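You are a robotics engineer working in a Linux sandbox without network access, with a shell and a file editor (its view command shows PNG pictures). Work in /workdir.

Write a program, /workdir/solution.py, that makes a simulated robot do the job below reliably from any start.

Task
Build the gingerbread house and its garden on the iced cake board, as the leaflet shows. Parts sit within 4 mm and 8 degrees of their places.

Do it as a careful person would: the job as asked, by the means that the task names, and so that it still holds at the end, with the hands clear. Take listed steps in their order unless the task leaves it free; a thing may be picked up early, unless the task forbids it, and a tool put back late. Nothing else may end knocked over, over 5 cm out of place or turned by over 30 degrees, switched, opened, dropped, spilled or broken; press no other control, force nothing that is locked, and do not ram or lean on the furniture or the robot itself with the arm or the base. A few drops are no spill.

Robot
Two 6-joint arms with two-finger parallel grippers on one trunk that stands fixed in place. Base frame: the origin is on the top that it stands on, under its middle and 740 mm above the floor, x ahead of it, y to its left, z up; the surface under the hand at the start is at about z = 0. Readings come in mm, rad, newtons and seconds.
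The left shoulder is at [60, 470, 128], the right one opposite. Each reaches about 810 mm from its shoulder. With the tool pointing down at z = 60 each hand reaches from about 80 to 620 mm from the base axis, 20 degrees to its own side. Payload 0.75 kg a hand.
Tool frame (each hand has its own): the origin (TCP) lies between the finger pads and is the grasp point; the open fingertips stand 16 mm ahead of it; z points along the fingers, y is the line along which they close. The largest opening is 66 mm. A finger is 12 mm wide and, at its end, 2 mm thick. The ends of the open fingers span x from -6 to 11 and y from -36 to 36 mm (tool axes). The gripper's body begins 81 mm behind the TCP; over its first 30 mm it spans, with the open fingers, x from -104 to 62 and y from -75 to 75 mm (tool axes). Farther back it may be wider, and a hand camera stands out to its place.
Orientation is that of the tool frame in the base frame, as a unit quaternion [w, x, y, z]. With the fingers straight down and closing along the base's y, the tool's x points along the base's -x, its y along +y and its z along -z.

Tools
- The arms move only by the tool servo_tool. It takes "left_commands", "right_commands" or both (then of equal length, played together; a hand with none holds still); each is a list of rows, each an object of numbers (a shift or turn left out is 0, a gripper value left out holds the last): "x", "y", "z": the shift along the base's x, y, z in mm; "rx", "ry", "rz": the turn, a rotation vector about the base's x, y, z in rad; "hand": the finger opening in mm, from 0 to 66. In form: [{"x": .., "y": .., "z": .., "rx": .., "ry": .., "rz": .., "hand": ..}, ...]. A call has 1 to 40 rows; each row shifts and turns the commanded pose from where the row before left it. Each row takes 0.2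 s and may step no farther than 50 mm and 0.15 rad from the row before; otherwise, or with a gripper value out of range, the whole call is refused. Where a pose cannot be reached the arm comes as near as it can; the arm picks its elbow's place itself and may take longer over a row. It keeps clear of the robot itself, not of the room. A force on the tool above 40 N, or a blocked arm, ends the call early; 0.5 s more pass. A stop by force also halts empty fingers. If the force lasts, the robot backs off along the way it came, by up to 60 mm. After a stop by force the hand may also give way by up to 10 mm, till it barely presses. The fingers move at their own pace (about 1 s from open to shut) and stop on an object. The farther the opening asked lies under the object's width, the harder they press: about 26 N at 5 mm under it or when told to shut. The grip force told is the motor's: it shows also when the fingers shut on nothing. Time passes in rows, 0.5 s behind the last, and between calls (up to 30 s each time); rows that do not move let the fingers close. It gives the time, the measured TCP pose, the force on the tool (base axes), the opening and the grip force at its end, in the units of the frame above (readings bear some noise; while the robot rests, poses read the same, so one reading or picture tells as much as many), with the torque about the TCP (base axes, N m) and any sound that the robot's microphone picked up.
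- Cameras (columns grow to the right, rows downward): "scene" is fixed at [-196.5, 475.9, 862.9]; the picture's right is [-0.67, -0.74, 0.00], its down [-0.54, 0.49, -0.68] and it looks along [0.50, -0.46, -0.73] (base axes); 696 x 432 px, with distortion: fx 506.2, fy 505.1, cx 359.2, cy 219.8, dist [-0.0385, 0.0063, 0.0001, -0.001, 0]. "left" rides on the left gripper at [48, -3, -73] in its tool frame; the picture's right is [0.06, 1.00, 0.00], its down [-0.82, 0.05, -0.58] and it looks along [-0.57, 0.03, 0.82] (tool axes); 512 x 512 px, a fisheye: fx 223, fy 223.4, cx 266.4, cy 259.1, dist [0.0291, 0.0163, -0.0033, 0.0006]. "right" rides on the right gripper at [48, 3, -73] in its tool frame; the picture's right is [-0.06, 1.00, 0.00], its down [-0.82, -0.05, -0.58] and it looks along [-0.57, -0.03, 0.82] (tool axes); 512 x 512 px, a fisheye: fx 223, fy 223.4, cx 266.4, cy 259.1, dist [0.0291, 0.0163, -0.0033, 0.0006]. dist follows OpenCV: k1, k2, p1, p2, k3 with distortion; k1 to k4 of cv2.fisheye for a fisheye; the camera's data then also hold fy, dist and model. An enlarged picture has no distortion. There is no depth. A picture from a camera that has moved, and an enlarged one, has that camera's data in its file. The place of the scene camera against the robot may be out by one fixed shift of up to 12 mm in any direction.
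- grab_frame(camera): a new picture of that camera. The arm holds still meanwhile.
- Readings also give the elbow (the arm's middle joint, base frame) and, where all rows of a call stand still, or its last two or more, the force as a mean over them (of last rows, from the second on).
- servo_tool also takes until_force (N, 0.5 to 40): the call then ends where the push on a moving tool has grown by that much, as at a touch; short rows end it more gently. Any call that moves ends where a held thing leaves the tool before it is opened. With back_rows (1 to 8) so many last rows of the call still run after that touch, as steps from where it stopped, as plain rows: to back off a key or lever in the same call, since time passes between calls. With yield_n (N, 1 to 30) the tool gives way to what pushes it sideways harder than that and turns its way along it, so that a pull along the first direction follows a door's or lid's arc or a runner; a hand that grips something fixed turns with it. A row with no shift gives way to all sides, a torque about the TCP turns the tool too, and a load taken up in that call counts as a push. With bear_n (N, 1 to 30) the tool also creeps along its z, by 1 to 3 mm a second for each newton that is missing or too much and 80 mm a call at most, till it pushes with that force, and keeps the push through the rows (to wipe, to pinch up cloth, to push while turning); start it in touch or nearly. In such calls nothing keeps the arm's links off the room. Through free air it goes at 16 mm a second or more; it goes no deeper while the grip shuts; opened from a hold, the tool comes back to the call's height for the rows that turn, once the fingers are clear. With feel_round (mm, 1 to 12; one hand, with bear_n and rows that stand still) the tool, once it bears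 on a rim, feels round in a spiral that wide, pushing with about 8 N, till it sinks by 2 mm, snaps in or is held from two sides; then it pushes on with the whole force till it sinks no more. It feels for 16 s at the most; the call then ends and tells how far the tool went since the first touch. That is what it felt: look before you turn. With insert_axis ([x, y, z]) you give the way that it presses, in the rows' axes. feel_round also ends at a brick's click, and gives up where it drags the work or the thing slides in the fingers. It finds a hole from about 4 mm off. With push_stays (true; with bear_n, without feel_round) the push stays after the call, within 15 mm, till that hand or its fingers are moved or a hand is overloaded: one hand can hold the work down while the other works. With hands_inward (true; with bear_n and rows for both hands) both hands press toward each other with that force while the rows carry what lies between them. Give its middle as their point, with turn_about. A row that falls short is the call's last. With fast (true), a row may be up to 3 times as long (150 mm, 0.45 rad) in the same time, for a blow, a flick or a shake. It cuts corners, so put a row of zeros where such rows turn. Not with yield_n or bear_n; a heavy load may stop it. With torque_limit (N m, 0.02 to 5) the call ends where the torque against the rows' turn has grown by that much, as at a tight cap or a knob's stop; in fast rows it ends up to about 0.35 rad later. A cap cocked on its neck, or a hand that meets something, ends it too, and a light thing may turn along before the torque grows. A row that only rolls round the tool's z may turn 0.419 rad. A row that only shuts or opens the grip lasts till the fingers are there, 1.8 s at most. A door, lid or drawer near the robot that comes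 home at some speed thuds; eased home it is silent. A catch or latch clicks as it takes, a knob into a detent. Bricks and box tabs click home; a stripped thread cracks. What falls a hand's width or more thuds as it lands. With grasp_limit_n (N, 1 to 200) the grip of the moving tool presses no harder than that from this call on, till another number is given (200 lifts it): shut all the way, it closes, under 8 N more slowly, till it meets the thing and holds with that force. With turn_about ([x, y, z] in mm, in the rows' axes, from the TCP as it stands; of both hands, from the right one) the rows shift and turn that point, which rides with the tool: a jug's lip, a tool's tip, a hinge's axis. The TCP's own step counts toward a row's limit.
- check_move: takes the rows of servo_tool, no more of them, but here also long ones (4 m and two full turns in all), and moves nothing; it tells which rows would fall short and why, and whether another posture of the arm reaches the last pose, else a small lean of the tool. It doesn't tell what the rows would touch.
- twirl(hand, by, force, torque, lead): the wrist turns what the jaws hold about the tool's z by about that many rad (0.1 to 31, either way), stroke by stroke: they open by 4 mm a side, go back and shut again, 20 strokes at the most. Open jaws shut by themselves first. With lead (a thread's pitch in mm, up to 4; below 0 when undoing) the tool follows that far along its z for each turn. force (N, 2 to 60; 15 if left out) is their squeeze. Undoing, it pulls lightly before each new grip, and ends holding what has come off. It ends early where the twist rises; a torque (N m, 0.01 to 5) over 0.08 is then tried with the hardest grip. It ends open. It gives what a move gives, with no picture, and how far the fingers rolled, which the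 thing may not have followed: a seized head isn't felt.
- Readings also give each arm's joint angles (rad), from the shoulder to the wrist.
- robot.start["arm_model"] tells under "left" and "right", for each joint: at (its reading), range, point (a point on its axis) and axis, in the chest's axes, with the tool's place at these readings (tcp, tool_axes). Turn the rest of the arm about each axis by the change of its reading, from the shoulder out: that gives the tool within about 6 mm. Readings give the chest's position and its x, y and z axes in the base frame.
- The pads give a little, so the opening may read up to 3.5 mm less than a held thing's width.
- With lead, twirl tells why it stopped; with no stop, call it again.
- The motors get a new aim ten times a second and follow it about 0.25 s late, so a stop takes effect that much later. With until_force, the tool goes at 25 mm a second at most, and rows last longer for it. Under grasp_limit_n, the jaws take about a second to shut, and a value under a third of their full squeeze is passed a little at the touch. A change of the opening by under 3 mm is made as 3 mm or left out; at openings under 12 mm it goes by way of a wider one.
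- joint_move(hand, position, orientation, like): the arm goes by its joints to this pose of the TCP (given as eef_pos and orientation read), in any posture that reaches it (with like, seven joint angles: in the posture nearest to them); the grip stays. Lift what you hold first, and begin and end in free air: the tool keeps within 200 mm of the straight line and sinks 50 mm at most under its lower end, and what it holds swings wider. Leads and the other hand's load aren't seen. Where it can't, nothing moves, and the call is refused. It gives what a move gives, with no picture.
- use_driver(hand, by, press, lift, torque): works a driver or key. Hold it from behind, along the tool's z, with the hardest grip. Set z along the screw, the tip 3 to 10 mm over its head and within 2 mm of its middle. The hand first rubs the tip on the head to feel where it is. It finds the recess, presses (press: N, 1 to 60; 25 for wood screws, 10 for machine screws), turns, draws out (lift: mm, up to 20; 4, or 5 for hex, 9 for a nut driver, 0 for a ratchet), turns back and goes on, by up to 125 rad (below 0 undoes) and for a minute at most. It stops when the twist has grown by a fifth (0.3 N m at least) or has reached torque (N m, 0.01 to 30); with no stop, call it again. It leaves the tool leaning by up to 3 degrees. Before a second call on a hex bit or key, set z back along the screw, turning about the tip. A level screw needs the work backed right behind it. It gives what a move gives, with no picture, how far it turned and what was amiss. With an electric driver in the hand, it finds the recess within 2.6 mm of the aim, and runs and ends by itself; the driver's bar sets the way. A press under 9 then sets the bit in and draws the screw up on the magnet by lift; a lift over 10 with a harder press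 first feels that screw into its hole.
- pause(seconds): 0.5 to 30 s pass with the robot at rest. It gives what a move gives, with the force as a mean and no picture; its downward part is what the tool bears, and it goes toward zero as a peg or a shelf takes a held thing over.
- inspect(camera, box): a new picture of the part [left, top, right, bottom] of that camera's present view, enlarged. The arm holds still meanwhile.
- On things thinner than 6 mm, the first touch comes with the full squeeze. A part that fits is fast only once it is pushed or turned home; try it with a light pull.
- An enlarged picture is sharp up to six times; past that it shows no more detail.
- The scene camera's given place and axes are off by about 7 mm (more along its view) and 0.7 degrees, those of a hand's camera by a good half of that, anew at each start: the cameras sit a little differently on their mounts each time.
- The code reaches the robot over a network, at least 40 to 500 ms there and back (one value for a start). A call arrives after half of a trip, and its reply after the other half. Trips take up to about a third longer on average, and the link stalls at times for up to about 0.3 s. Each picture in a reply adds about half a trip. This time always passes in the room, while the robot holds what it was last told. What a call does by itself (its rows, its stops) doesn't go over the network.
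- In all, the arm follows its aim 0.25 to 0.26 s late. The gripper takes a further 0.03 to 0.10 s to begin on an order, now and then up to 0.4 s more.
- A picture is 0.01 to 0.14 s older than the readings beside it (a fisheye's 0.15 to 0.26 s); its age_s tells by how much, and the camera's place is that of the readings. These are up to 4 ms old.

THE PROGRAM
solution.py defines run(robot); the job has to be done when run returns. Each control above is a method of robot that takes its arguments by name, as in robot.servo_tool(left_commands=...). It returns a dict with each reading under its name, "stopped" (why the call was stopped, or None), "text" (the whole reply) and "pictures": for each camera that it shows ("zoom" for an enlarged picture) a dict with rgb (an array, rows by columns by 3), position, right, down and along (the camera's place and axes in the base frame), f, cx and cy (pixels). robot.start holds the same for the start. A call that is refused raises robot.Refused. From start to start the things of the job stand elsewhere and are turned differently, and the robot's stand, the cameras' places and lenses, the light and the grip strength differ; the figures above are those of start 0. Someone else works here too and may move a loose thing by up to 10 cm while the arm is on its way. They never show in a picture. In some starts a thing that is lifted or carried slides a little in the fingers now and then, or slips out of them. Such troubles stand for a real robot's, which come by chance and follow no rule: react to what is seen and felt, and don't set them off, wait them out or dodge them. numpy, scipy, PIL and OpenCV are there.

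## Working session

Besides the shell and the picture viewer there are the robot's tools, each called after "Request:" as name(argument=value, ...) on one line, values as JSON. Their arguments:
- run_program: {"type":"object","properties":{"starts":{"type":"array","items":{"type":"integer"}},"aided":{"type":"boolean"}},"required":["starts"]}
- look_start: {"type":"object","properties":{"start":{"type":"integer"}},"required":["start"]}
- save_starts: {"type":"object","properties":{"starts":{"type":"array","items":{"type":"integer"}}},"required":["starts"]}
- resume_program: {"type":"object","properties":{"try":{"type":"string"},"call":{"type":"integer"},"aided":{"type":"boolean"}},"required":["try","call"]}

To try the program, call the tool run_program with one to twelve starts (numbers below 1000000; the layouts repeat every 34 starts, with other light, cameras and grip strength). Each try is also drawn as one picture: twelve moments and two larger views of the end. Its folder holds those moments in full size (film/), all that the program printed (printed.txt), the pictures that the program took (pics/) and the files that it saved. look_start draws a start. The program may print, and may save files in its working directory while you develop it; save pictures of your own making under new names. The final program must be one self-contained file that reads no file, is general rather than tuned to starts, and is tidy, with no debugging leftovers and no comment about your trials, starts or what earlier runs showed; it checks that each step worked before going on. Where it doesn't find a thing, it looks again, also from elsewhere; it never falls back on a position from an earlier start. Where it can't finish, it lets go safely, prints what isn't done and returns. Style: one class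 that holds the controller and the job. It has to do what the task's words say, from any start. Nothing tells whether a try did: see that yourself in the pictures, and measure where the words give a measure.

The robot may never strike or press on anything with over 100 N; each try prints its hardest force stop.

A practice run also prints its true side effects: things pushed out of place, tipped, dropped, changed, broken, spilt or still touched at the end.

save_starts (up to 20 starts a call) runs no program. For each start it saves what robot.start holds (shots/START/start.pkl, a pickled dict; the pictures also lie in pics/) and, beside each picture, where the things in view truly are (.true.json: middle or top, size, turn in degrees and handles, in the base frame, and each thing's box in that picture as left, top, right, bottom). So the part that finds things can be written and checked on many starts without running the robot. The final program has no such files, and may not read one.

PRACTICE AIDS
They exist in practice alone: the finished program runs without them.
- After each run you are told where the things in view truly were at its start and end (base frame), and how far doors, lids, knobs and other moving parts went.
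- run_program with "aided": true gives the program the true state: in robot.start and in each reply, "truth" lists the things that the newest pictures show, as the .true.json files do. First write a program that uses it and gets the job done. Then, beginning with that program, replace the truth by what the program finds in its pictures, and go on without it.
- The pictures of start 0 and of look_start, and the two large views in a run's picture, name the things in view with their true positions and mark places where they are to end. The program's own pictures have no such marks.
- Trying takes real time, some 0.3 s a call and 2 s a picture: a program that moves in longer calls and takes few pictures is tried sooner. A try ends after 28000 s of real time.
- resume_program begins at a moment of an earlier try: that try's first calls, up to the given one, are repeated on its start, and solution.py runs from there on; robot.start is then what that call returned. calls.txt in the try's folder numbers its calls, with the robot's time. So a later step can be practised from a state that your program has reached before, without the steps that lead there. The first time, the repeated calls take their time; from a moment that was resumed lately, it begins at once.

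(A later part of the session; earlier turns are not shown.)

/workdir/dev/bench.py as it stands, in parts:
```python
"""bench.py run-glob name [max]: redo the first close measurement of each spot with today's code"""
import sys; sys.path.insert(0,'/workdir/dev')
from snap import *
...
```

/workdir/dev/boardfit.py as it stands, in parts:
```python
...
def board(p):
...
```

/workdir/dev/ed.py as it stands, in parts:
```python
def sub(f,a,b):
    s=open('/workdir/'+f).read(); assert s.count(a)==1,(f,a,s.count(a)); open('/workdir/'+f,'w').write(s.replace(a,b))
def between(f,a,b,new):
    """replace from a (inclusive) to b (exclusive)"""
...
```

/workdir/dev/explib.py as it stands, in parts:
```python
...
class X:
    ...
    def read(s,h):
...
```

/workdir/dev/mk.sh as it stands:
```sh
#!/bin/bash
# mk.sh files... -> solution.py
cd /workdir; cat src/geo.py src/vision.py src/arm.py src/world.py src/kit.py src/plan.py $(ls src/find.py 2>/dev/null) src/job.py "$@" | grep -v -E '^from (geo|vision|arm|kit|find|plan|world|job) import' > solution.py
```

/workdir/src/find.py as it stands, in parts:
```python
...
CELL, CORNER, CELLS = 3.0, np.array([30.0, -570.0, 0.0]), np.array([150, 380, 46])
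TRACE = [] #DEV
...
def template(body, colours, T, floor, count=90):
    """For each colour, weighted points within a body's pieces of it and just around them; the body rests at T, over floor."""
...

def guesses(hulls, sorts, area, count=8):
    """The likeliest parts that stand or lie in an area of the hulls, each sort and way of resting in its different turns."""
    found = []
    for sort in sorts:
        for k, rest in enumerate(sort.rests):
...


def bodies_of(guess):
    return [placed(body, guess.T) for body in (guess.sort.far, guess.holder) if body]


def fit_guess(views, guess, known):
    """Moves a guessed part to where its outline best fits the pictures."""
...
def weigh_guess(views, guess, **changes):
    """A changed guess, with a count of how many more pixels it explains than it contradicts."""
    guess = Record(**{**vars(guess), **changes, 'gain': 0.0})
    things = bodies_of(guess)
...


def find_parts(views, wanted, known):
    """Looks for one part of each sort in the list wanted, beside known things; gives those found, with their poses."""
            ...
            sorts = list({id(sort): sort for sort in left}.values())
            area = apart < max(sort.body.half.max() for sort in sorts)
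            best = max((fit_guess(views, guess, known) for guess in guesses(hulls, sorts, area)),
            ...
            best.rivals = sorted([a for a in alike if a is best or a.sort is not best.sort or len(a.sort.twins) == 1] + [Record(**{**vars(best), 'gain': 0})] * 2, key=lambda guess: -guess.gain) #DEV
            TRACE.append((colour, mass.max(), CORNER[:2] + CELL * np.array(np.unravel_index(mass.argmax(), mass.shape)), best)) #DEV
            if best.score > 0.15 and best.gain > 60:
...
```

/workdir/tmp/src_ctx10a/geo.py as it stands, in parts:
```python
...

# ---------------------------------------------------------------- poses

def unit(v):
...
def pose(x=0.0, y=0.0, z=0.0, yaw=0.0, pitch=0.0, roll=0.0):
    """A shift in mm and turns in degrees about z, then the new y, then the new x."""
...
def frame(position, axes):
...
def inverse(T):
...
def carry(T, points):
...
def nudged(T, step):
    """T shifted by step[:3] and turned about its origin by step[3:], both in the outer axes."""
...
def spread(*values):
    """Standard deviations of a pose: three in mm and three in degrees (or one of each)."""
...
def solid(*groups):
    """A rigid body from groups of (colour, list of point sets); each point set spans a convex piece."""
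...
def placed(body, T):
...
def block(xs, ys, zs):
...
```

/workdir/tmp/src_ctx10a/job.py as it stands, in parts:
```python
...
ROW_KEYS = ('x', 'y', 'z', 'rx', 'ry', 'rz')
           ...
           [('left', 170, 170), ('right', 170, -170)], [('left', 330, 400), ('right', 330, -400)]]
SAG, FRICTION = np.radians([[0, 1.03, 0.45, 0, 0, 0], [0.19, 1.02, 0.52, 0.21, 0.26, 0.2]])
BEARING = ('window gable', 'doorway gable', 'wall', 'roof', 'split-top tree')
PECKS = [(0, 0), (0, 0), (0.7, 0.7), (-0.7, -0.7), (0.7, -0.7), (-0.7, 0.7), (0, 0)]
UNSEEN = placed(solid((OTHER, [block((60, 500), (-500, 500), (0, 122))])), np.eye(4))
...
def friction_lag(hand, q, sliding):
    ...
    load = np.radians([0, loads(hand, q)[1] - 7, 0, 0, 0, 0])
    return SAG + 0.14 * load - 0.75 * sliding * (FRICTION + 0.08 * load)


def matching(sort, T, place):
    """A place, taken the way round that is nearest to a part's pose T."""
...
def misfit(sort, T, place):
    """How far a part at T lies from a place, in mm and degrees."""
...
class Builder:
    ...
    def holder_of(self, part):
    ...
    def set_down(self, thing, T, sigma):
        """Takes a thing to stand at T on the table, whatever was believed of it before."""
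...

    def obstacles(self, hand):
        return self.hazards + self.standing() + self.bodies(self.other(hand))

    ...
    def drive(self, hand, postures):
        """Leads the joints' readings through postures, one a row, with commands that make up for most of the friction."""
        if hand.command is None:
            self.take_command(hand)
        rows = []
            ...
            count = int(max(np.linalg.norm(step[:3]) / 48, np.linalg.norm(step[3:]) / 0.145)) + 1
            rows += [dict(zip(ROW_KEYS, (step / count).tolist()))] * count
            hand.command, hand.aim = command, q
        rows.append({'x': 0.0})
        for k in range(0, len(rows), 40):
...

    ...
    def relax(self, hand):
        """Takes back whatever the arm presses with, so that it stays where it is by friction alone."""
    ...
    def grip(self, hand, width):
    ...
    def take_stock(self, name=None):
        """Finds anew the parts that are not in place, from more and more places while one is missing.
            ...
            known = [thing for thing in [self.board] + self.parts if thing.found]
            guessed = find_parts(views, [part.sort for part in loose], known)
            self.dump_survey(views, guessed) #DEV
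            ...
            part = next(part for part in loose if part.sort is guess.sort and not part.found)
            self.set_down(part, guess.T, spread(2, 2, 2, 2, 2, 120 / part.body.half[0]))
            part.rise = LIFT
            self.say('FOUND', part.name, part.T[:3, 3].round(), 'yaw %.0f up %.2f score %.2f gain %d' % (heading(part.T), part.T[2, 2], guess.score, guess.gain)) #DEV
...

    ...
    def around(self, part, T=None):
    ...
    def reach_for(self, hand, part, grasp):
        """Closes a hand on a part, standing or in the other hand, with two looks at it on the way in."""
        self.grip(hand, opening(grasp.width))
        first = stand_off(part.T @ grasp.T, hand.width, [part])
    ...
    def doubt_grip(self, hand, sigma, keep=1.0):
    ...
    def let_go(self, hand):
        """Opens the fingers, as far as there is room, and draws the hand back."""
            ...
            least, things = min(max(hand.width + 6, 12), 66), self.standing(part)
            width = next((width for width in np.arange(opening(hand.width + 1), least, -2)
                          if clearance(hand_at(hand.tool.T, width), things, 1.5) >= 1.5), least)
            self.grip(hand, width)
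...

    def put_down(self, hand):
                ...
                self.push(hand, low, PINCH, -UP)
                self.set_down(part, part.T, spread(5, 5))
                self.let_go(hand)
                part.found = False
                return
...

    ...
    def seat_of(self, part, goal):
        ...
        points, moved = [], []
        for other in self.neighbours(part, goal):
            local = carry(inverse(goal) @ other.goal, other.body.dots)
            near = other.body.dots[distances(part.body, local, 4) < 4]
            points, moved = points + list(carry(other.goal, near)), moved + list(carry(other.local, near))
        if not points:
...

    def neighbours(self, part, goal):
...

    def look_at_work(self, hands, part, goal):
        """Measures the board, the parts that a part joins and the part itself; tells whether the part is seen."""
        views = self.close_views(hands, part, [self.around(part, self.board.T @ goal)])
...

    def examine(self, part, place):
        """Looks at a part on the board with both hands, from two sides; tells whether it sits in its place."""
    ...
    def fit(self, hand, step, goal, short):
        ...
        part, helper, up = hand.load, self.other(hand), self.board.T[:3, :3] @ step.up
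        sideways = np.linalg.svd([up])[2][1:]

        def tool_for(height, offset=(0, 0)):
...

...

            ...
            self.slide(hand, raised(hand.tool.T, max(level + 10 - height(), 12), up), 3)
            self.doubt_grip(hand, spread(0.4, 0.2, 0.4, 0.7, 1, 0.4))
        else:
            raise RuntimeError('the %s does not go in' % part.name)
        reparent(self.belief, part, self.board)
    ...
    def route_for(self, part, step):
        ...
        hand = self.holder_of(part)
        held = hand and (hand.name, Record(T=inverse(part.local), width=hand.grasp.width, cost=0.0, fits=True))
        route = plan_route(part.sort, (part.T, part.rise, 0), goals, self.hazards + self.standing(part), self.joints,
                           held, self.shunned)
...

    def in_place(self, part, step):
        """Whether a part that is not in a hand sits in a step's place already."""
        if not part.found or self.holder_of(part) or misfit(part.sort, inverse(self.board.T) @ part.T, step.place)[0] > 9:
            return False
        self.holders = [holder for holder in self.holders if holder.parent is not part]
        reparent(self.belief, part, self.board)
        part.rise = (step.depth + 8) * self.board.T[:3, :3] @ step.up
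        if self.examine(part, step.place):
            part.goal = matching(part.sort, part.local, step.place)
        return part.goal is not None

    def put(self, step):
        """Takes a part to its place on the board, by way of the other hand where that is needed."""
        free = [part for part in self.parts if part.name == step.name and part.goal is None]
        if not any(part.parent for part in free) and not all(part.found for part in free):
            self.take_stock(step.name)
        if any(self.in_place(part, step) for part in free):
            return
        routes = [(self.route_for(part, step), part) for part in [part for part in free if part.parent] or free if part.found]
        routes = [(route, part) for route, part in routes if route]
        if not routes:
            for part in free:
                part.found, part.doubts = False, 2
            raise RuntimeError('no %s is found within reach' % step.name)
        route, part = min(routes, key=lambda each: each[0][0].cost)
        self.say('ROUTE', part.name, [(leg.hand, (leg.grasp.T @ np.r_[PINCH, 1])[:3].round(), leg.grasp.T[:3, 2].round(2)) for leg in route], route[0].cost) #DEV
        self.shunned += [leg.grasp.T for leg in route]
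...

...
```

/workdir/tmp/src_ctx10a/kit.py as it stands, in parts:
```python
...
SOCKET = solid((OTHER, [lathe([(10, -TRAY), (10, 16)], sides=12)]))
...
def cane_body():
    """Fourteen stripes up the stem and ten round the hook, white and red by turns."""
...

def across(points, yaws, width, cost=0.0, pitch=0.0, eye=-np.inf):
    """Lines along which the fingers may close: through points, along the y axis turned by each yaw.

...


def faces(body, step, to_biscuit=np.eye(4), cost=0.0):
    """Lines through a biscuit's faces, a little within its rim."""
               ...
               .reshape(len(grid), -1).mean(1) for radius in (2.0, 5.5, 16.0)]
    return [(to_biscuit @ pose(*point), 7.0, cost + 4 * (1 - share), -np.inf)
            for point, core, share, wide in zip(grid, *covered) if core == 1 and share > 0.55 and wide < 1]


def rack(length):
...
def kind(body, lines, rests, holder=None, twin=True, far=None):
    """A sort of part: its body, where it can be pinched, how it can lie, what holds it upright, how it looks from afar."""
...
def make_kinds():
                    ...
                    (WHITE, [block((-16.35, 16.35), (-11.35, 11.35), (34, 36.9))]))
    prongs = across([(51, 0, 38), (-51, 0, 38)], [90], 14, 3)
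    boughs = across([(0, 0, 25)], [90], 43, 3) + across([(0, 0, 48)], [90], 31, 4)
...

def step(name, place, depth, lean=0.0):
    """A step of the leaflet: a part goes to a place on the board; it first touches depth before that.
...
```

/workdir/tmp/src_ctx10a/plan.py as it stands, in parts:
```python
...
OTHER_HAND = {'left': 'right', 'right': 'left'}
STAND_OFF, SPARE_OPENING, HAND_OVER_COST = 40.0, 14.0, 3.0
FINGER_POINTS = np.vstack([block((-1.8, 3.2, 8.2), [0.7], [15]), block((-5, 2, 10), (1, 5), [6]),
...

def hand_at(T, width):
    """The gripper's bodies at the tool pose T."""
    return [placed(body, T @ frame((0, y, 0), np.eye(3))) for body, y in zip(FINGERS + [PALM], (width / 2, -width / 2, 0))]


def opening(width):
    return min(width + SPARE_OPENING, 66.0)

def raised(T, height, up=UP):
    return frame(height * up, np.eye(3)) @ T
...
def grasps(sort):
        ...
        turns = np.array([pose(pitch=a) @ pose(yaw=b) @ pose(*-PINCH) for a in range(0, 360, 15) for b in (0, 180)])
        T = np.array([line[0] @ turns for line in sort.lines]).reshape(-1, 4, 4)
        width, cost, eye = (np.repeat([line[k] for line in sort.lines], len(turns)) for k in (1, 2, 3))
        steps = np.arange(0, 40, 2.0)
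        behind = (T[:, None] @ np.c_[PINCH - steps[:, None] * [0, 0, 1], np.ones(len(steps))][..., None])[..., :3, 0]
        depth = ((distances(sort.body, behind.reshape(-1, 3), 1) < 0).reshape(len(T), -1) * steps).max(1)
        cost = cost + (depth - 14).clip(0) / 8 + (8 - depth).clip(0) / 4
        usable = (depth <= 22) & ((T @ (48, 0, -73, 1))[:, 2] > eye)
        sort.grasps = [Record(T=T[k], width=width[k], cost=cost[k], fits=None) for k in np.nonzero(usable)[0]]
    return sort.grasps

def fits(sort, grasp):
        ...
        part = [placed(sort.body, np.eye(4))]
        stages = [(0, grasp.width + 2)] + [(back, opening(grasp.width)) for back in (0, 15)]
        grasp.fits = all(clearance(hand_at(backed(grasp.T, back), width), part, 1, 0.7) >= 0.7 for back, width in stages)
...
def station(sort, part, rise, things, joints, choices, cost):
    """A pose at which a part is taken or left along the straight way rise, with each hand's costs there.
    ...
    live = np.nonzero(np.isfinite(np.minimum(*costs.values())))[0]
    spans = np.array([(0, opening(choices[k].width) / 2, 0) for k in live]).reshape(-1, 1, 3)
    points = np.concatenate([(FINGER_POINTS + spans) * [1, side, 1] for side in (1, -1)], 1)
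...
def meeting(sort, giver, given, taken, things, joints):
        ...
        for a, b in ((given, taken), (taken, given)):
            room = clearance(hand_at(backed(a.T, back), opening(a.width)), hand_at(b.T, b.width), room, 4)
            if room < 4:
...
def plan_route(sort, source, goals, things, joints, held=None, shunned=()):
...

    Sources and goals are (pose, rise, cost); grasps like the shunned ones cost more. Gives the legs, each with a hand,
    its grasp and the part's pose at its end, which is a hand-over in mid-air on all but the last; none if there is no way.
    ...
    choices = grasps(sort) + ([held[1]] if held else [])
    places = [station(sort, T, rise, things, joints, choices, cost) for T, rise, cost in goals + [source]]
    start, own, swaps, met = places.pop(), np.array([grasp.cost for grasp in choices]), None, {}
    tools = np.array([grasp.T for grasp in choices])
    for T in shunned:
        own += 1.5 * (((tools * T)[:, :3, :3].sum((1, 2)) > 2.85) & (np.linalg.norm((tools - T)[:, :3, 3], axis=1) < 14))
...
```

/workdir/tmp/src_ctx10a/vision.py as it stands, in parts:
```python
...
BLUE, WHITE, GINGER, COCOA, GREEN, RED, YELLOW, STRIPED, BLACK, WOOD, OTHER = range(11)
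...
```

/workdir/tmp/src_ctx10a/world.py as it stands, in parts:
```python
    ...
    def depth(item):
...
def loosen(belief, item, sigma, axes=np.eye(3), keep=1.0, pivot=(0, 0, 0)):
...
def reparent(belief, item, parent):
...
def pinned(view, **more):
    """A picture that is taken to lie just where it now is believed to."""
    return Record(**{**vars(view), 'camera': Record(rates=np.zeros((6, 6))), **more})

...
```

```bash
cd /workdir && cat > /tmp/e2.py <<'EOF'
import sys; sys.path.insert(0,'/workdir/dev')
from ed import *
f='src/job.py'
sub(f,"[[0, 1.03, 0.45, 0, 0, 0], [0.19, 1.02, 0.52, 0.21, 0.26, 0.2]]","[[0, 1.1, 0.34, 0, 0, 0], [0.17, 0.97, 0.41, 0.21, 0.23, 0.22]]")
sub(f,"SAG + 0.14 * load - 0.75 * sliding * (FRICTION + 0.08 * load)","SAG + 0.155 * load - 0.8 * sliding * (FRICTION + 0.085 * load)")
sub(f,"""            rows += [dict(zip(ROW_KEYS, (step / count).tolist()))] * count
            hand.command, hand.aim = command, q
""","""            step, hand.aim = np.r_[(step[:3] / count).round(1), (step[3:] / count).round(4)], q
            rows += [dict(zip(ROW_KEYS, step.tolist()))] * count
            hand.command = nudged(hand.command, count * step)
""")
sub(f,'''        """Leads the joints' readings through postures, one a row, with commands that make up for most of the friction."""''',
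'''        """Leads the joints' readings through postures, one a row, with commands that make up for most of the friction.

        Rows are rounded as the robot takes them, so that its commanded pose stays known."""''')
sub(f,"PECKS = [(0, 0), (0, 0), (0.7, 0.7), (-0.7, -0.7), (0.7, -0.7), (-0.7, 0.7), (0, 0)]",
      "PECKS = [(0, 0), (0, 0), (0, 0), (0, 0.6), (0.6, 0), (0, -0.6), (-0.6, 0), (0, 0)]")
sub(f,"        sideways = np.linalg.svd([up])[2][1:]\n","        sideways = np.array([np.cross(self.board.T[:3, 1], up), self.board.T[:3, 1]])\n")
sub(f,"""            for other in self.neighbours(part, goal):
                loosen(self.belief, other, spread(0.5, 0.7))
            self.relax(hand)
""","""            self.doubt_neighbours(part, goal)
            self.relax(hand)
""")
sub(f,"""            self.doubt_grip(hand, spread(0.4, 0.2, 0.4, 0.7, 1, 0.4))
""","""            self.doubt_grip(hand, spread(0.4, 0.2, 0.4, 0.7, 1, 0.4))
            self.doubt_neighbours(part, goal)
""")
sub(f,"""        for other in self.neighbours(part, goal):
            loosen(self.belief, other, spread(0.5, 0.7))
        self.let_go(hand)
""","""        self.doubt_neighbours(part, goal)
        self.let_go(hand)
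""")
sub(f,"""    def look_at_work(self, hands, part, goal):
""","""    def doubt_neighbours(self, part, goal):
        \"\"\"Allows that the parts which a part joins have been pushed aside or have sprung back; one alone leans easily.\"\"\"
        others = self.neighbours(part, goal)
        for other in others:
            loosen(self.belief, other, spread(0.4, 0.4, 0.2, *[2.0 if len(others) == 1 else 0.7] * 2, 0.6))

    def look_at_work(self, hands, part, goal):
""")
# per-grasp opening
sub(f,"self.grip(hand, opening(grasp.width))","self.grip(hand, grasp.opening)")
sub(f,"""            width = next((width for width in np.arange(opening(hand.width + 1), least, -2)
""","""            width = next((width for width in np.arange(hand.grasp.opening if part else min(hand.width + 15, 66), least, -2)
""")
sub(f,"held = hand and (hand.name, Record(T=inverse(part.local), width=hand.grasp.width, cost=0.0, fits=True))",
      "held = hand and (hand.name, changed(hand.grasp, T=inverse(part.local), cost=0.0, fits=True))")
between(f,"    def in_place(self, part, step):","        routes = [(self.route_for",'''    def in_place(self, part, step):
        """Whether a part that is not in a hand sits in a step's place already; it may also have got lost near there."""
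        local = inverse(self.board.T) @ part.T
        if self.holder_of(part) or misfit(part.sort, local, step.place)[0] > (9 if part.found else step.depth + 30):
            return False
        if not part.found:
            self.set_down(part, self.board.T @ matching(part.sort, local, step.place), spread(1, 1))
        self.holders = [holder for holder in self.holders if holder.parent is not part]
        reparent(self.belief, part, self.board)
        part.rise = (step.depth + 8) * self.board.T[:3, :3] @ step.up
        if self.examine(part, step.place):
            part.goal = matching(part.sort, part.local, step.place)
        elif not part.found:
            self.lose(part)
        return part.goal is not None

    def put(self, step):
        """Takes a part to its place on the board, by way of the other hand where that is needed."""
        free = [part for part in self.parts if part.name == step.name and part.goal is None]
        if any(self.in_place(part, step) for part in free):
            return
        if not any(part.parent for part in free) and not all(part.found for part in free):
            self.take_stock(step.name)
            if any(part.found and self.in_place(part, step) for part in free):
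                return
''')
sub(f,"""                self.set_down(part, part.T, spread(5, 5))
                part.found = False
        for hand in sorted""","""                self.lose(part)
        for hand in sorted""")
sub(f,"""    def obstacles(self, hand):
""","""    def lose(self, part):
        \"\"\"Takes a part to have gone astray, somewhere near where it last was.\"\"\"
        self.set_down(part, part.T, spread(5, 5))
        part.found = False

    def obstacles(self, hand):
""")
sub(f,"guessed = find_parts(views, [part.sort for part in loose], known)","guessed = find_parts(views, [part.sort for part in loose], known, self.kinds.get(name))")
sub(f,"""            self.set_down(part, guess.T, spread(2, 2, 2, 2, 2, 120 / part.body.half[0]))
""","""            sunk = min(self.around(part, guess.T)[:, 2].min(), 0)
            self.set_down(part, raised(guess.T, -sunk), spread(2, 2, 2, 2, 2, 120 / part.body.half[0]))
""")

f='src/geo.py'
sub(f,"# ---------------------------------------------------------------- poses\n",'''def changed(record, **changes):
    return Record(**{**vars(record), **changes})


# ---------------------------------------------------------------- poses
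''')
f='src/world.py'
sub(f,"return Record(**{**vars(view), 'camera': Record(rates=np.zeros((6, 6))), **more})","return changed(view, camera=Record(rates=np.zeros((6, 6))), **more)")

f='src/plan.py'
sub(f,"STAND_OFF, SPARE_OPENING, HAND_OVER_COST = 40.0, 14.0, 3.0","STAND_OFF, HAND_OVER_COST = 40.0, 3.0")
between(f,"def opening(width):","def raised(","")
between(f,"        T = np.array([line[0] @ turns","        steps = np.arange(0, 40, 2.0)","""        T = np.array([line.T @ turns for line in sort.lines]).reshape(-1, 4, 4)
        lines = [line for line in sort.lines for _ in turns]
""")
between(f,"        cost = cost + (depth - 14)","    return sort.grasps","""        extra, eye = (depth - 14).clip(0) / 8 + (8 - depth).clip(0) / 4, (T @ (48, 0, -73, 1))[:, 2]
        sort.grasps = [changed(line, T=T[k], cost=line.cost + extra[k], fits=None) for k, line in enumerate(lines)
                       if depth[k] <= 22 and eye[k] > line.eye]
""")
s=open('/workdir/'+f).read()
s=s.replace("opening(grasp.width)","grasp.opening").replace("opening(choices[k].width)","choices[k].opening").replace("opening(a.width)","a.opening")
open('/workdir/'+f,'w').write(s)
between(f,"    places = [station(sort, T, rise, things, joints, choices, cost) for T, rise, cost in goals + [source]]","    tools = np.array([grasp.T for grasp in choices])\n    for T in shunned","""    places = [station(sort, T, rise, things, joints, choices, cost) for T, rise, cost in goals]
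    ground = placed(GROUND, pose(*source[0][:2, 3], carry(source[0], sort.body.corners)[:, 2].min()))
    start = station(sort, *source, things + [ground], joints, choices, 0)
    own, swaps, met = np.array([grasp.cost for grasp in choices]), None, {}
""")
sub(f,"    Sources and goals are (pose, rise, cost); grasps like","    The source is (pose, rise), goals are (pose, rise, cost); grasps like")
sub(f,"\n\ndef hand_at(","GROUND = solid((OTHER, [block((-150, 150), (-150, 150), (-10, 0))]))\n\n\ndef hand_at(")
sub('src/job.py',"(part.T, part.rise, 0), goals","(part.T, part.rise), goals")

f='src/kit.py'
between(f,"def across(points","def faces(",'''def across(points, yaws, width, cost=0.0, roll=0.0, eye=-np.inf, spare=14.0, within=np.eye(4)):
    """Lines along which the fingers may close: through points of the frame within, along its y turned by each yaw.

    The fingers open by spare more than the width, and the hand's camera has to be higher than eye."""
    return [Record(T=within @ pose(*point, yaw, roll=roll), width=width, opening=min(width + spare, 66.0), cost=cost, eye=eye)
            for point in points for yaw in yaws]


def rim_to_rim(spots, width, cost, upright=False, **more):
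    """Lines across a flat part at spots (x, z), along its x or upright; those near its faces serve when it lies flat."""
    return [line for y in (0, 3.4, -3.4)
            for line in across([(x, y, z) for x, z in spots], [0 if upright else 90], width, cost + abs(y), 90 * upright, **more)]


''')
sub(f,"""    return [(to_biscuit @ pose(*point), 7.0, cost + 4 * (1 - share), -np.inf)
""","""    return [across([point], [0], 7.0, cost + 4 * (1 - share), within=to_biscuit)[0]
""")
between(f,"    prongs = across([(51","def step(name",'''    prongs = rim_to_rim([(51, 42), (-51, 42)], 14, 3, spare=5)
    boughs = rim_to_rim([(0, 25)], 43, 3) + rim_to_rim([(0, 48)], 31, 4)
    legs = rim_to_rim([(35.5, 24), (-35.5, 24)], 45, 3)
    cane, round_about = cane_body(), range(0, 180, 30)
    gumdrop = across([(0, 0, 14)], round_about, 17.4, eye=55) + across([(0, 0, 16.5)], round_about, 17.4, 1, eye=55)
    eaves = rim_to_rim([(51.2, 6), (-51.2, 6)], 12.8, 6, spare=6, within=roof_frame)
    return {
        'window gable': kind(window, faces(window, 7) + prongs, flat, rack(62)),
        'doorway gable': kind(doorway, faces(doorway, 7) + prongs + legs, flat, rack(62)),
        'wall': kind(wall, faces(wall, 6.5) + rim_to_rim([(0, 30), (22, 30), (-22, 30)], 60, 3, True), flat, rack(62)),
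        'door': kind(door, faces(door, 5) + rim_to_rim([(0, 15), (0, 26)], 24, 2), flat, rack(17)),
        'roof': kind(roof, gumdrop + eaves + faces(solid(slab), 12.5, roof_frame @ pose(z=6), 3),
                     [pose(), pose(roll=158), pose(roll=202)], twin=False),
        'chimney': kind(chimney, across([(0, 0, 24)], [0], 22) + across([(0, 0, 24)], [90], 32, 0.5)
                        + across([(9, 0, 16), (-9, 0, 16)], [0], 22, 1), flat + [pose(pitch=90), pose(roll=180)]),
        'split-top tree': kind(split, faces(split, 4.5) + boughs, flat, rack(40)),
        'pointed tree': kind(pointed, faces(pointed, 4.5) + boughs, flat, rack(40)),
        'fence': kind(fence, faces(fence, 4) + rim_to_rim([(8, 17), (-8, 17)], 34, 3, True), flat, rack(47)),
        'lollipop': kind(lollipop, across([(0, 0, 53), (0, 0, 58)], [0], 7) + rim_to_rim([(0, 53)], 28, 2)
                         + across([(0, 0, 28)], round_about, 5, 2), [pose(), pose(roll=89)], SOCKET),
        'cane': kind(cane, across([(3.3, 0, 63.7), (11.1, 0, 67), (0, 0, 55)], [0], 8) + rim_to_rim([(0, 22), (0, 38)], 8, 2)
                     + across([(0, 0, 30), (0, 0, 45)], round_about, 8, 1.5), flat + [pose(roll=-90)], SOCKET,
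                     twin=False, far=solid((STRIPED, cane.clouds)))}


''')

f='src/find.py'
sub(f,"def bodies_of(guess):",'''def tumbled(hulls, sort, area, count=8):
    """The likeliest poses of a part that has come to lie any way round, at any height, in an area of the hulls."""
    rng, marks = np.random.default_rng(0), template(sort.far, sort.colours, pose(*-sort.centre), -np.inf)
    mass = (hulls[sort.colours[0]][area] ** 3).ravel() + 1e-9
    cells = np.argwhere(np.broadcast_to(area[..., None], CELLS))
    turns = Rotation.random(20000, random_state=0)
    places = mass @ (CORNER + CELL * (cells + 0.5)) / mass.sum() + rng.normal(size=(len(turns), 3)) * 7
    for size in (8, 6, 4, 3, 2, 1.5):
        axes = turns.as_matrix().transpose(0, 2, 1)
        scores = ((sort.far.corners - sort.centre) @ axes[..., 2].T + places[:, 2]).min(0).clip(None, 0) / 30
        for colour, (points, weights) in marks.items():
            at = ((points @ axes + (places - CORNER)[:, None]) / CELL).astype(np.int32).clip(0, CELLS - 1)
            scores += hulls[colour][at[..., 0], at[..., 1], at[..., 2]] @ weights
        kept = np.zeros(0, int)
        for k in np.argsort(-scores)[:1500]:
            if len(kept) < 12 * size and (np.einsum('nij,ij->n', axes[kept], axes[k]) < 2.8).all():
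                kept = np.r_[kept, k]
        found = [Record(score=scores[k], sort=sort, T=frame(places[k], axes[k].T) @ pose(*-sort.centre), holder=None) for k in kept]
        kept = np.repeat(kept, 60)
        jolts = size * rng.normal(size=(len(kept), 6)) * (np.arange(len(kept)) % 60 > 0)[:, None]
        turns, places = Rotation.from_rotvec(jolts[:, 3:] / 45) * turns[kept], places[kept] + jolts[:, :3] / 2
    return found[:count]


def bodies_of(guess):''')
sub(f,"guess = Record(**{**vars(guess), **changes, 'gain': 0.0})","guess = changed(guess, gain=0.0, **changes)")
between(f,"def find_parts(","    found = []\n    for colour in (GINGER",'''def best_guess(views, hulls, sorts, area, known, astray):
    """The part, of one of the sorts, that best explains what the pictures show in an area."""
    def best_of(guesses):
        return max(guesses, key=lambda guess: guess.gain)

    best = best_of(fit_guess(views, guess, known) for guess in upright_or_flat(hulls, sorts, area))
    others = tumbled(hulls, astray, area) if any(sort is astray for sort in sorts) else []
    if best.sort.body.half[0] < 20:
        others += [changed(best, T=pose(*best.T[:3, 3], yaw) @ pose(*-best.T[:3, 3]) @ best.T) for yaw in range(0, 180, 30)]
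    others = [fit_guess(views, fit_guess(views, guess, known), known) for guess in others]
    best = best_of([changed(best, gain=best.gain * (1.1 if best.holder else 1))] + others)
    return best_of(weigh_guess(views, best, sort=sort, T=best.T @ pose(yaw=yaw)) for sort in sorts for yaw in (0, 180))


def find_parts(views, wanted, known, astray=None):
    """Looks for one part of each sort in the list wanted, beside known things; gives those found, with their poses.

    Parts of the sort astray may lie any way round."""
''')
between(f,"            area = apart < max(sort.body.half.max()","            TRACE.append","""            best = best_guess(views, hulls, sorts, apart < max(sort.body.half.max() for sort in sorts), known, astray)
""")
sub(f,"def guesses(hulls","def upright_or_flat(hulls")
EOF
python3 /tmp/e2.py; grep -n "opening" src/*.py | cut -c1-170; cat dev/plantest.py | head -50; cat dev/ed.py
```

```text
src/job.py:486:        self.grip(hand, grasp.opening)
src/job.py:541:            width = next((width for width in np.arange(hand.grasp.opening if part else min(hand.width + 15, 66), least, -2)
src/kit.py:98:    return [Record(T=within @ pose(*point, yaw, roll=roll), width=width, opening=min(width + spare, 66.0), cost=cost, eye=eye)
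src/plan.py:50:        stages = [(0, grasp.width + 2)] + [(back, grasp.opening) for back in (0, 15)]
src/plan.py:76:    spans = np.array([(0, choices[k].opening / 2, 0) for k in live]).reshape(-1, 1, 3)
src/plan.py:93:    stages = [(backed(T, back), grasp.opening) for back in (0, 15, STAND_OFF)]
src/plan.py:114:            room = clearance(hand_at(backed(a.T, back), a.opening), hand_at(b.T, b.width), room, 4)
src/plan.py:123:        bodies = [body for _, grasp in pairs for body in hand_at(poses[k] @ grasp.T, grasp.opening)]
from dv import *
from plan import *
K=make_kinds(); B=board_body()
NAMES={'gingerbread wall':'wall','gingerbread roof':'roof','split-top tree biscuit':'split-top tree','pointed tree biscuit':'pointed tree','gingerbread fence':'fence','candy cane':'cane','chocolate door biscuit':'door'}
def truth_of(s):
    out={}
    for c in ('scene','left','right'):
        f=f'/workdir/shots/{s}/pics/000_{c}.true.json'
        if not os.path.exists(f): continue
        d=json.load(open(f))
        for t in (d if isinstance(d,list) else d['things']): out[(t['name'],tuple(t['centre']))]=t
    return list(out.values())
def layout(s,rng):
    parts=[]; fixed=[ROOM]; board=None
    for t in truth_of(s):
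        n=NAMES.get(t['name'],t['name']); T=pose(*t['centre'][:2],10 if n!='roof' else max(0,t['centre'][2]-12),t['yaw'])
        if 'board' in n: board=placed(B,pose(*t['centre'][:2],0,t['yaw'])); continue
        if n not in K: continue
        if n=='cane': T=T@pose(-11); cy=T[1,3]
        parts.append(Record(name=n,body=K[n].body,T=T))
    parts.append(Record(name='lollipop',body=K['lollipop'].body,T=pose(285,cy-8,10,-90)))
    parts.append(Record(name='chimney',body=K['chimney'].body,T=pose(rng.uniform(140,220),cy+rng.uniform(40,130),10,rng.uniform(0,180))))
    for p in parts:
        h=K[p.name].holder
        if h: fixed.append(placed(solid((OTHER,[block((-h,h),(-9,9) if h not in(10,11) else (-h,h),(-10,12.5 if h not in (10,11) else 17))])),p.T))
    return board,parts,fixed
def tilt(T): return np.degrees(np.arccos(np.clip(-T[2,2],-1,1)))
if __name__=='__main__':
  for s in map(int,sys.argv[1:]):
    rng=np.random.default_rng(s); board,parts,fixed=layout(s,rng); off={h:np.radians(rng.normal(size=6)*1.5) for h in SIDE}
    joints=lambda h,T:backward(h,T)-off[h]; out=[]; t0=time.time(); done=[]
    for n,G,e in LEAFLET:
        c=[p for p in parts if p.name==n and not any(p is d for d in done)]
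        if not c: out.append(n[:2]+':?'); continue
        p=c[0]; things=fixed+[board]+[q for q in parts if q is not p]
        goals=[(raised(board.T@G@tw,d),e+4-d,d/4) for tw in K[n].twins for d in ((0,4,8) if n=='pointed tree' else (0,))]
        t=time.time(); r=plan_route(K[n],(p.T,22,0),goals,things,joints)
        out.append(n[:2]+':'+(''.join(l.hand[0] for l in r)+'%.0f/%.0f=%.0f'%(tilt(p.T@r[0].grasp.T),tilt(r[-1].end@r[-1].grasp.T),r[0].cost) if r else 'NONE')+('(%ds)'%(time.time()-t) if time.time()-t>4 else ''))
        p.T=board.T@G; done.append(p)
    print(s,board.T[:2,3],round(heading(board.T)),' '.join(out),'%.0fs'%(time.time()-t0))
def sub(f,a,b):
    s=open('/workdir/'+f).read(); assert s.count(a)==1,(f,a,s.count(a)); open('/workdir/'+f,'w').write(s.replace(a,b))
def between(f,a,b,new):
    """replace from a (inclusive) to b (exclusive)"""
    s=open('/workdir/'+f).read(); assert s.count(a)==1,(f,a,s.count(a)); i=s.index(a); j=s.index(b,i) if b else len(s); open('/workdir/'+f,'w').write(s[:i]+new+s[j:])
```

```bash
cd /workdir; ls src dev; wc -l src/*.py; cat dev/opt.sh; cat dev/main1.py; cat dev/devjob.py
```

```text
dev:
bench.py
boardfit.py
boardfit2.py
boardtest.py
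cam.py
chim.py
devjob.py
dv.py
ed.py
ekf1.py
exp_fine.py
exp_fric.py
exp_two.py
explib.py
explib2.py
fake.py
findtest.py
fine1.py
fingerfit.py
fits.py
fric1.py
fric2.py
kin0.py
kin1.py
kin2.py
kin3.py
kin4.py
kitfit.py
kitp.py
lag3.py
lagdata.py
lags.py
lags2.py
logwrap.py
main1.py
main2.py
masks.py
mk.sh
noway.py
opt.sh
pic.py
plantest.py
plot.py
reads.py
rect.py
replay.py
resurvey.py
snap.py
st.py
sub.py
surveys.py
sv.py
t.py
truthlog.py
vision_old.py

src:
arm.py
find.py
geo.py
job.py
kit.py
plan.py
vision.py
world.py
    71 src/arm.py
   213 src/find.py
   235 src/geo.py
   833 src/job.py
   187 src/kit.py
   266 src/plan.py
   195 src/vision.py
   181 src/world.py
  2181 total
#!/bin/bash
# opt.sh "python settings" -> solution.py with the dev hooks
cd /workdir; echo "$1" > tmp/opt.py; dev/mk.sh dev/devjob.py dev/main1.py tmp/opt.py
def run(robot):
    watchdog(LIMIT); pickle.dump(dict(robot.start),open('start.pkl','wb')); robot=Count(robot); b=Builder(robot)
    if ONLY: Builder.do_steps=lambda s:all([s.part_at(x) or s.attempt(x.name,s.put,x) for x in LEAFLET if x.name in ONLY])
    try: b.build()
    except BaseException as e:
        traceback.print_exc(file=LOG); print('FAILED',repr(e))
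    import resource
    print(sum(p.goal is not None for p in b.parts),'placed',robot.n,'calls',robot.pics,'pics',round(time.time()-T0),'s',resource.getrusage(0).ru_maxrss//1024,'MB'); LOG.flush(); signal.alarm(0); pickle.dump(robot.rows,open('rows.pkl','wb'))
LIMIT=4000
ONLY=None
import pickle,time,traceback,os
NAMES={'gingerbread wall':'wall','gingerbread roof':'roof','split-top tree biscuit':'split-top tree','pointed tree biscuit':'pointed tree','gingerbread fence':'fence','candy cane':'cane','chocolate door biscuit':'door'}
class Count:
    def __init__(s,robot): s.r=robot; s.start=robot.start; s.Refused=robot.Refused; s.n=0; s.pics=0; s.last=robot.start; s.truth=robot.start.get('truth'); s.rows=[]
    def __getattr__(s,n):
        def f(**k):
            r=getattr(s.r,n)(**k); s.n+=1; s.pics+=bool(r.get('pictures')); s.last=r
            if r.get('pictures'): s.truth=r.get('truth')
            s.rows.append((n,k,{a:(b if a!='pictures' else {c:{x:y for x,y in p.items() if x!='rgb'} for c,p in (b or {}).items()}) for a,b in r.items() if a!='text'}))
            return r
        return f
LOG=open('log.txt','w'); T0=time.time()
import faulthandler,signal
def watchdog(seconds):
    faulthandler.dump_traceback_later(seconds+30,exit=True,file=LOG)
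    def ring(*a): raise KeyboardInterrupt('watchdog')
    try: signal.signal(signal.SIGALRM,ring); signal.alarm(seconds)
    except ValueError: pass
np.set_printoptions(precision=2,suppress=True,linewidth=200,legacy='1.25')
def say(self,*a):
    if a[0]=='text':
        a=[l for l in a[1] if l.strip()]
        if not a: return
    print('[%d %ds]'%(self.robot.n,time.time()-T0),*a,file=LOG,flush=True)
def name_of(self,t): return getattr(t,'name','board' if t is self.board else 'finger')
def versus(self,thing):
    """belief minus truth of a part's middle, both taken against the board"""
    tr=self.robot.truth or []; b=[t for t in tr if 'board' in t['name']]
    if b: self.true_board=b[0]
    if not hasattr(thing,'sort') or not hasattr(self,'true_board'): return ''
    B=pose(*self.true_board['centre'][:2],0,self.true_board['yaw']); me=carry(inverse(self.board.T)@thing.T,thing.body.middle)
    c=[(carry(inverse(B),t['centre']),t) for t in tr if NAMES.get(t['name'],t['name'])==thing.name]
    if not c: return ''
    p,t=min(c,key=lambda x:np.linalg.norm(x[0]-me))
    return 'err %s %.1f'%((me-p).round(1),(heading(inverse(self.board.T)@thing.T)-t['yaw']+self.true_board['yaw']+90)%180-90)
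def seen(self,views,thing,quality,lines,before):
    g=gap(before,thing.T); 
    self.say('  see',''.join(v.hand.name[0] for v in views),name_of(self,thing),'q%.2f'%quality,['%d/%d %.2f'%(l.found.sum(),len(l.found),np.median(np.abs(l.offsets[l.found])) if l.found.any() else 9) for l in lines],'moved',g[:3].round(1),np.degrees(g[3:]).round(1),versus(self,thing))
    for v in views:
        if getattr(v,'im',None) is None: v.im=np.ascontiguousarray(v.raw[:,:,::-1])
        ls=[l for l in lines if l.view is v] or [outline(v,thing,self.in_sight(v.hand))]
        for l in ls:
            if not len(l.points): continue
            for k,p in enumerate(in_picture(l)[0]):
                ok=hasattr(l,'found') and l.found[k]
                cv2.circle(v.im,tuple(np.round(p*16).astype(int)),14,(0,220,0) if ok else (255,0,255) if lines else (0,0,255),-1,cv2.LINE_AA,4)
        cv2.imwrite('v%04d%s.jpg'%(v.n,v.hand.name[0]),v.im)
Builder.say=say; Builder.seen=seen
def trace(self): LOG.write(''.join(traceback.format_exc().splitlines(True)[-9:]))
def dump_survey(self,views,guessed):
    self.say('SURVEY',len(views),'views',len(guessed),'found')
    pickle.dump(dict(views=[dict(raw=v.raw,read=v.read,T=v.T,model=v.model,f=v.f,fy=v.fy,cx=v.cx,cy=v.cy,dist=v.dist,tint=v.hand.tint) for v in views],
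        things=[(t.name,t.T,t.found) for t in [self.board]+self.parts],found=[([n for n,k in self.kinds.items() if k is g.sort][0],g.T) for g in guessed]),open('survey%d.pkl'%self.robot.n,'wb'))
Builder.trace=trace; Builder.dump_survey=dump_survey
_way=Builder.way_to
def way_to(self,hand,q,m=14.,d=0):
    w=_way(self,hand,q,m,d)
    if w is None:
        ob=self.obstacles(hand); self.say('NOWAY',m,hand.name,np.degrees(hand.aim).round(),np.degrees(q).round(),[(round(float(leeway(x))),round(clearance(self.bodies(hand,x),ob,40),1)) for x in (hand.aim,q)])
        pickle.dump(dict(hand=hand.name,a=hand.aim,b=q,things=[placed(t.body,t.T) for t in ob],off=hand.arm.local,width=hand.width,load=hand.load and placed(hand.load.body,hand.load.local)),open('noway%d.pkl'%self.robot.n,'wb'))
    return w
Builder.way_to=way_to

import io
def known_of(b):
    K={id(b.robot):('robot',),id(ROOM):('g','ROOM'),id(UNSEEN):('g','UNSEEN'),id(PALM):('g','PALM'),id(b.kinds):('kinds',),id(b.board.body):('board',),id(FINGERS[0]):('f',0),id(FINGERS[1]):('f',1)}
    for n,k in b.kinds.items(): K[id(k)]=('sort',n); K[id(k.body)]=('body',n); K[id(k.holder)]=('holder',n)
    K.pop(id(None),None)
    for v in b.belief.views:
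        for a in ('raw','rgb','masks','im'):
            if hasattr(v,a): K[id(getattr(v,a))]=('none',)
    for t in b.belief.nodes: K[id(t.rates)]=('none',)
    return K
def snap(b,name):
    K=known_of(b)
    class P(pickle.Pickler):
        def persistent_id(s,o): return K.get(id(o))
    os.makedirs('snap',exist_ok=True)
    with open('snap/%s.pkl'%name,'wb') as f: P(f).dump(dict(b.__dict__))
_pic=Builder.picture
def picture(self,hand,points=None):
    v=_pic(self,hand,points); v.n=self.robot.n; v.tint=white_of(v.raw) if hand.tint is None else hand.tint; snap(self,'%04d'%v.n); return v
Builder.picture=picture
```

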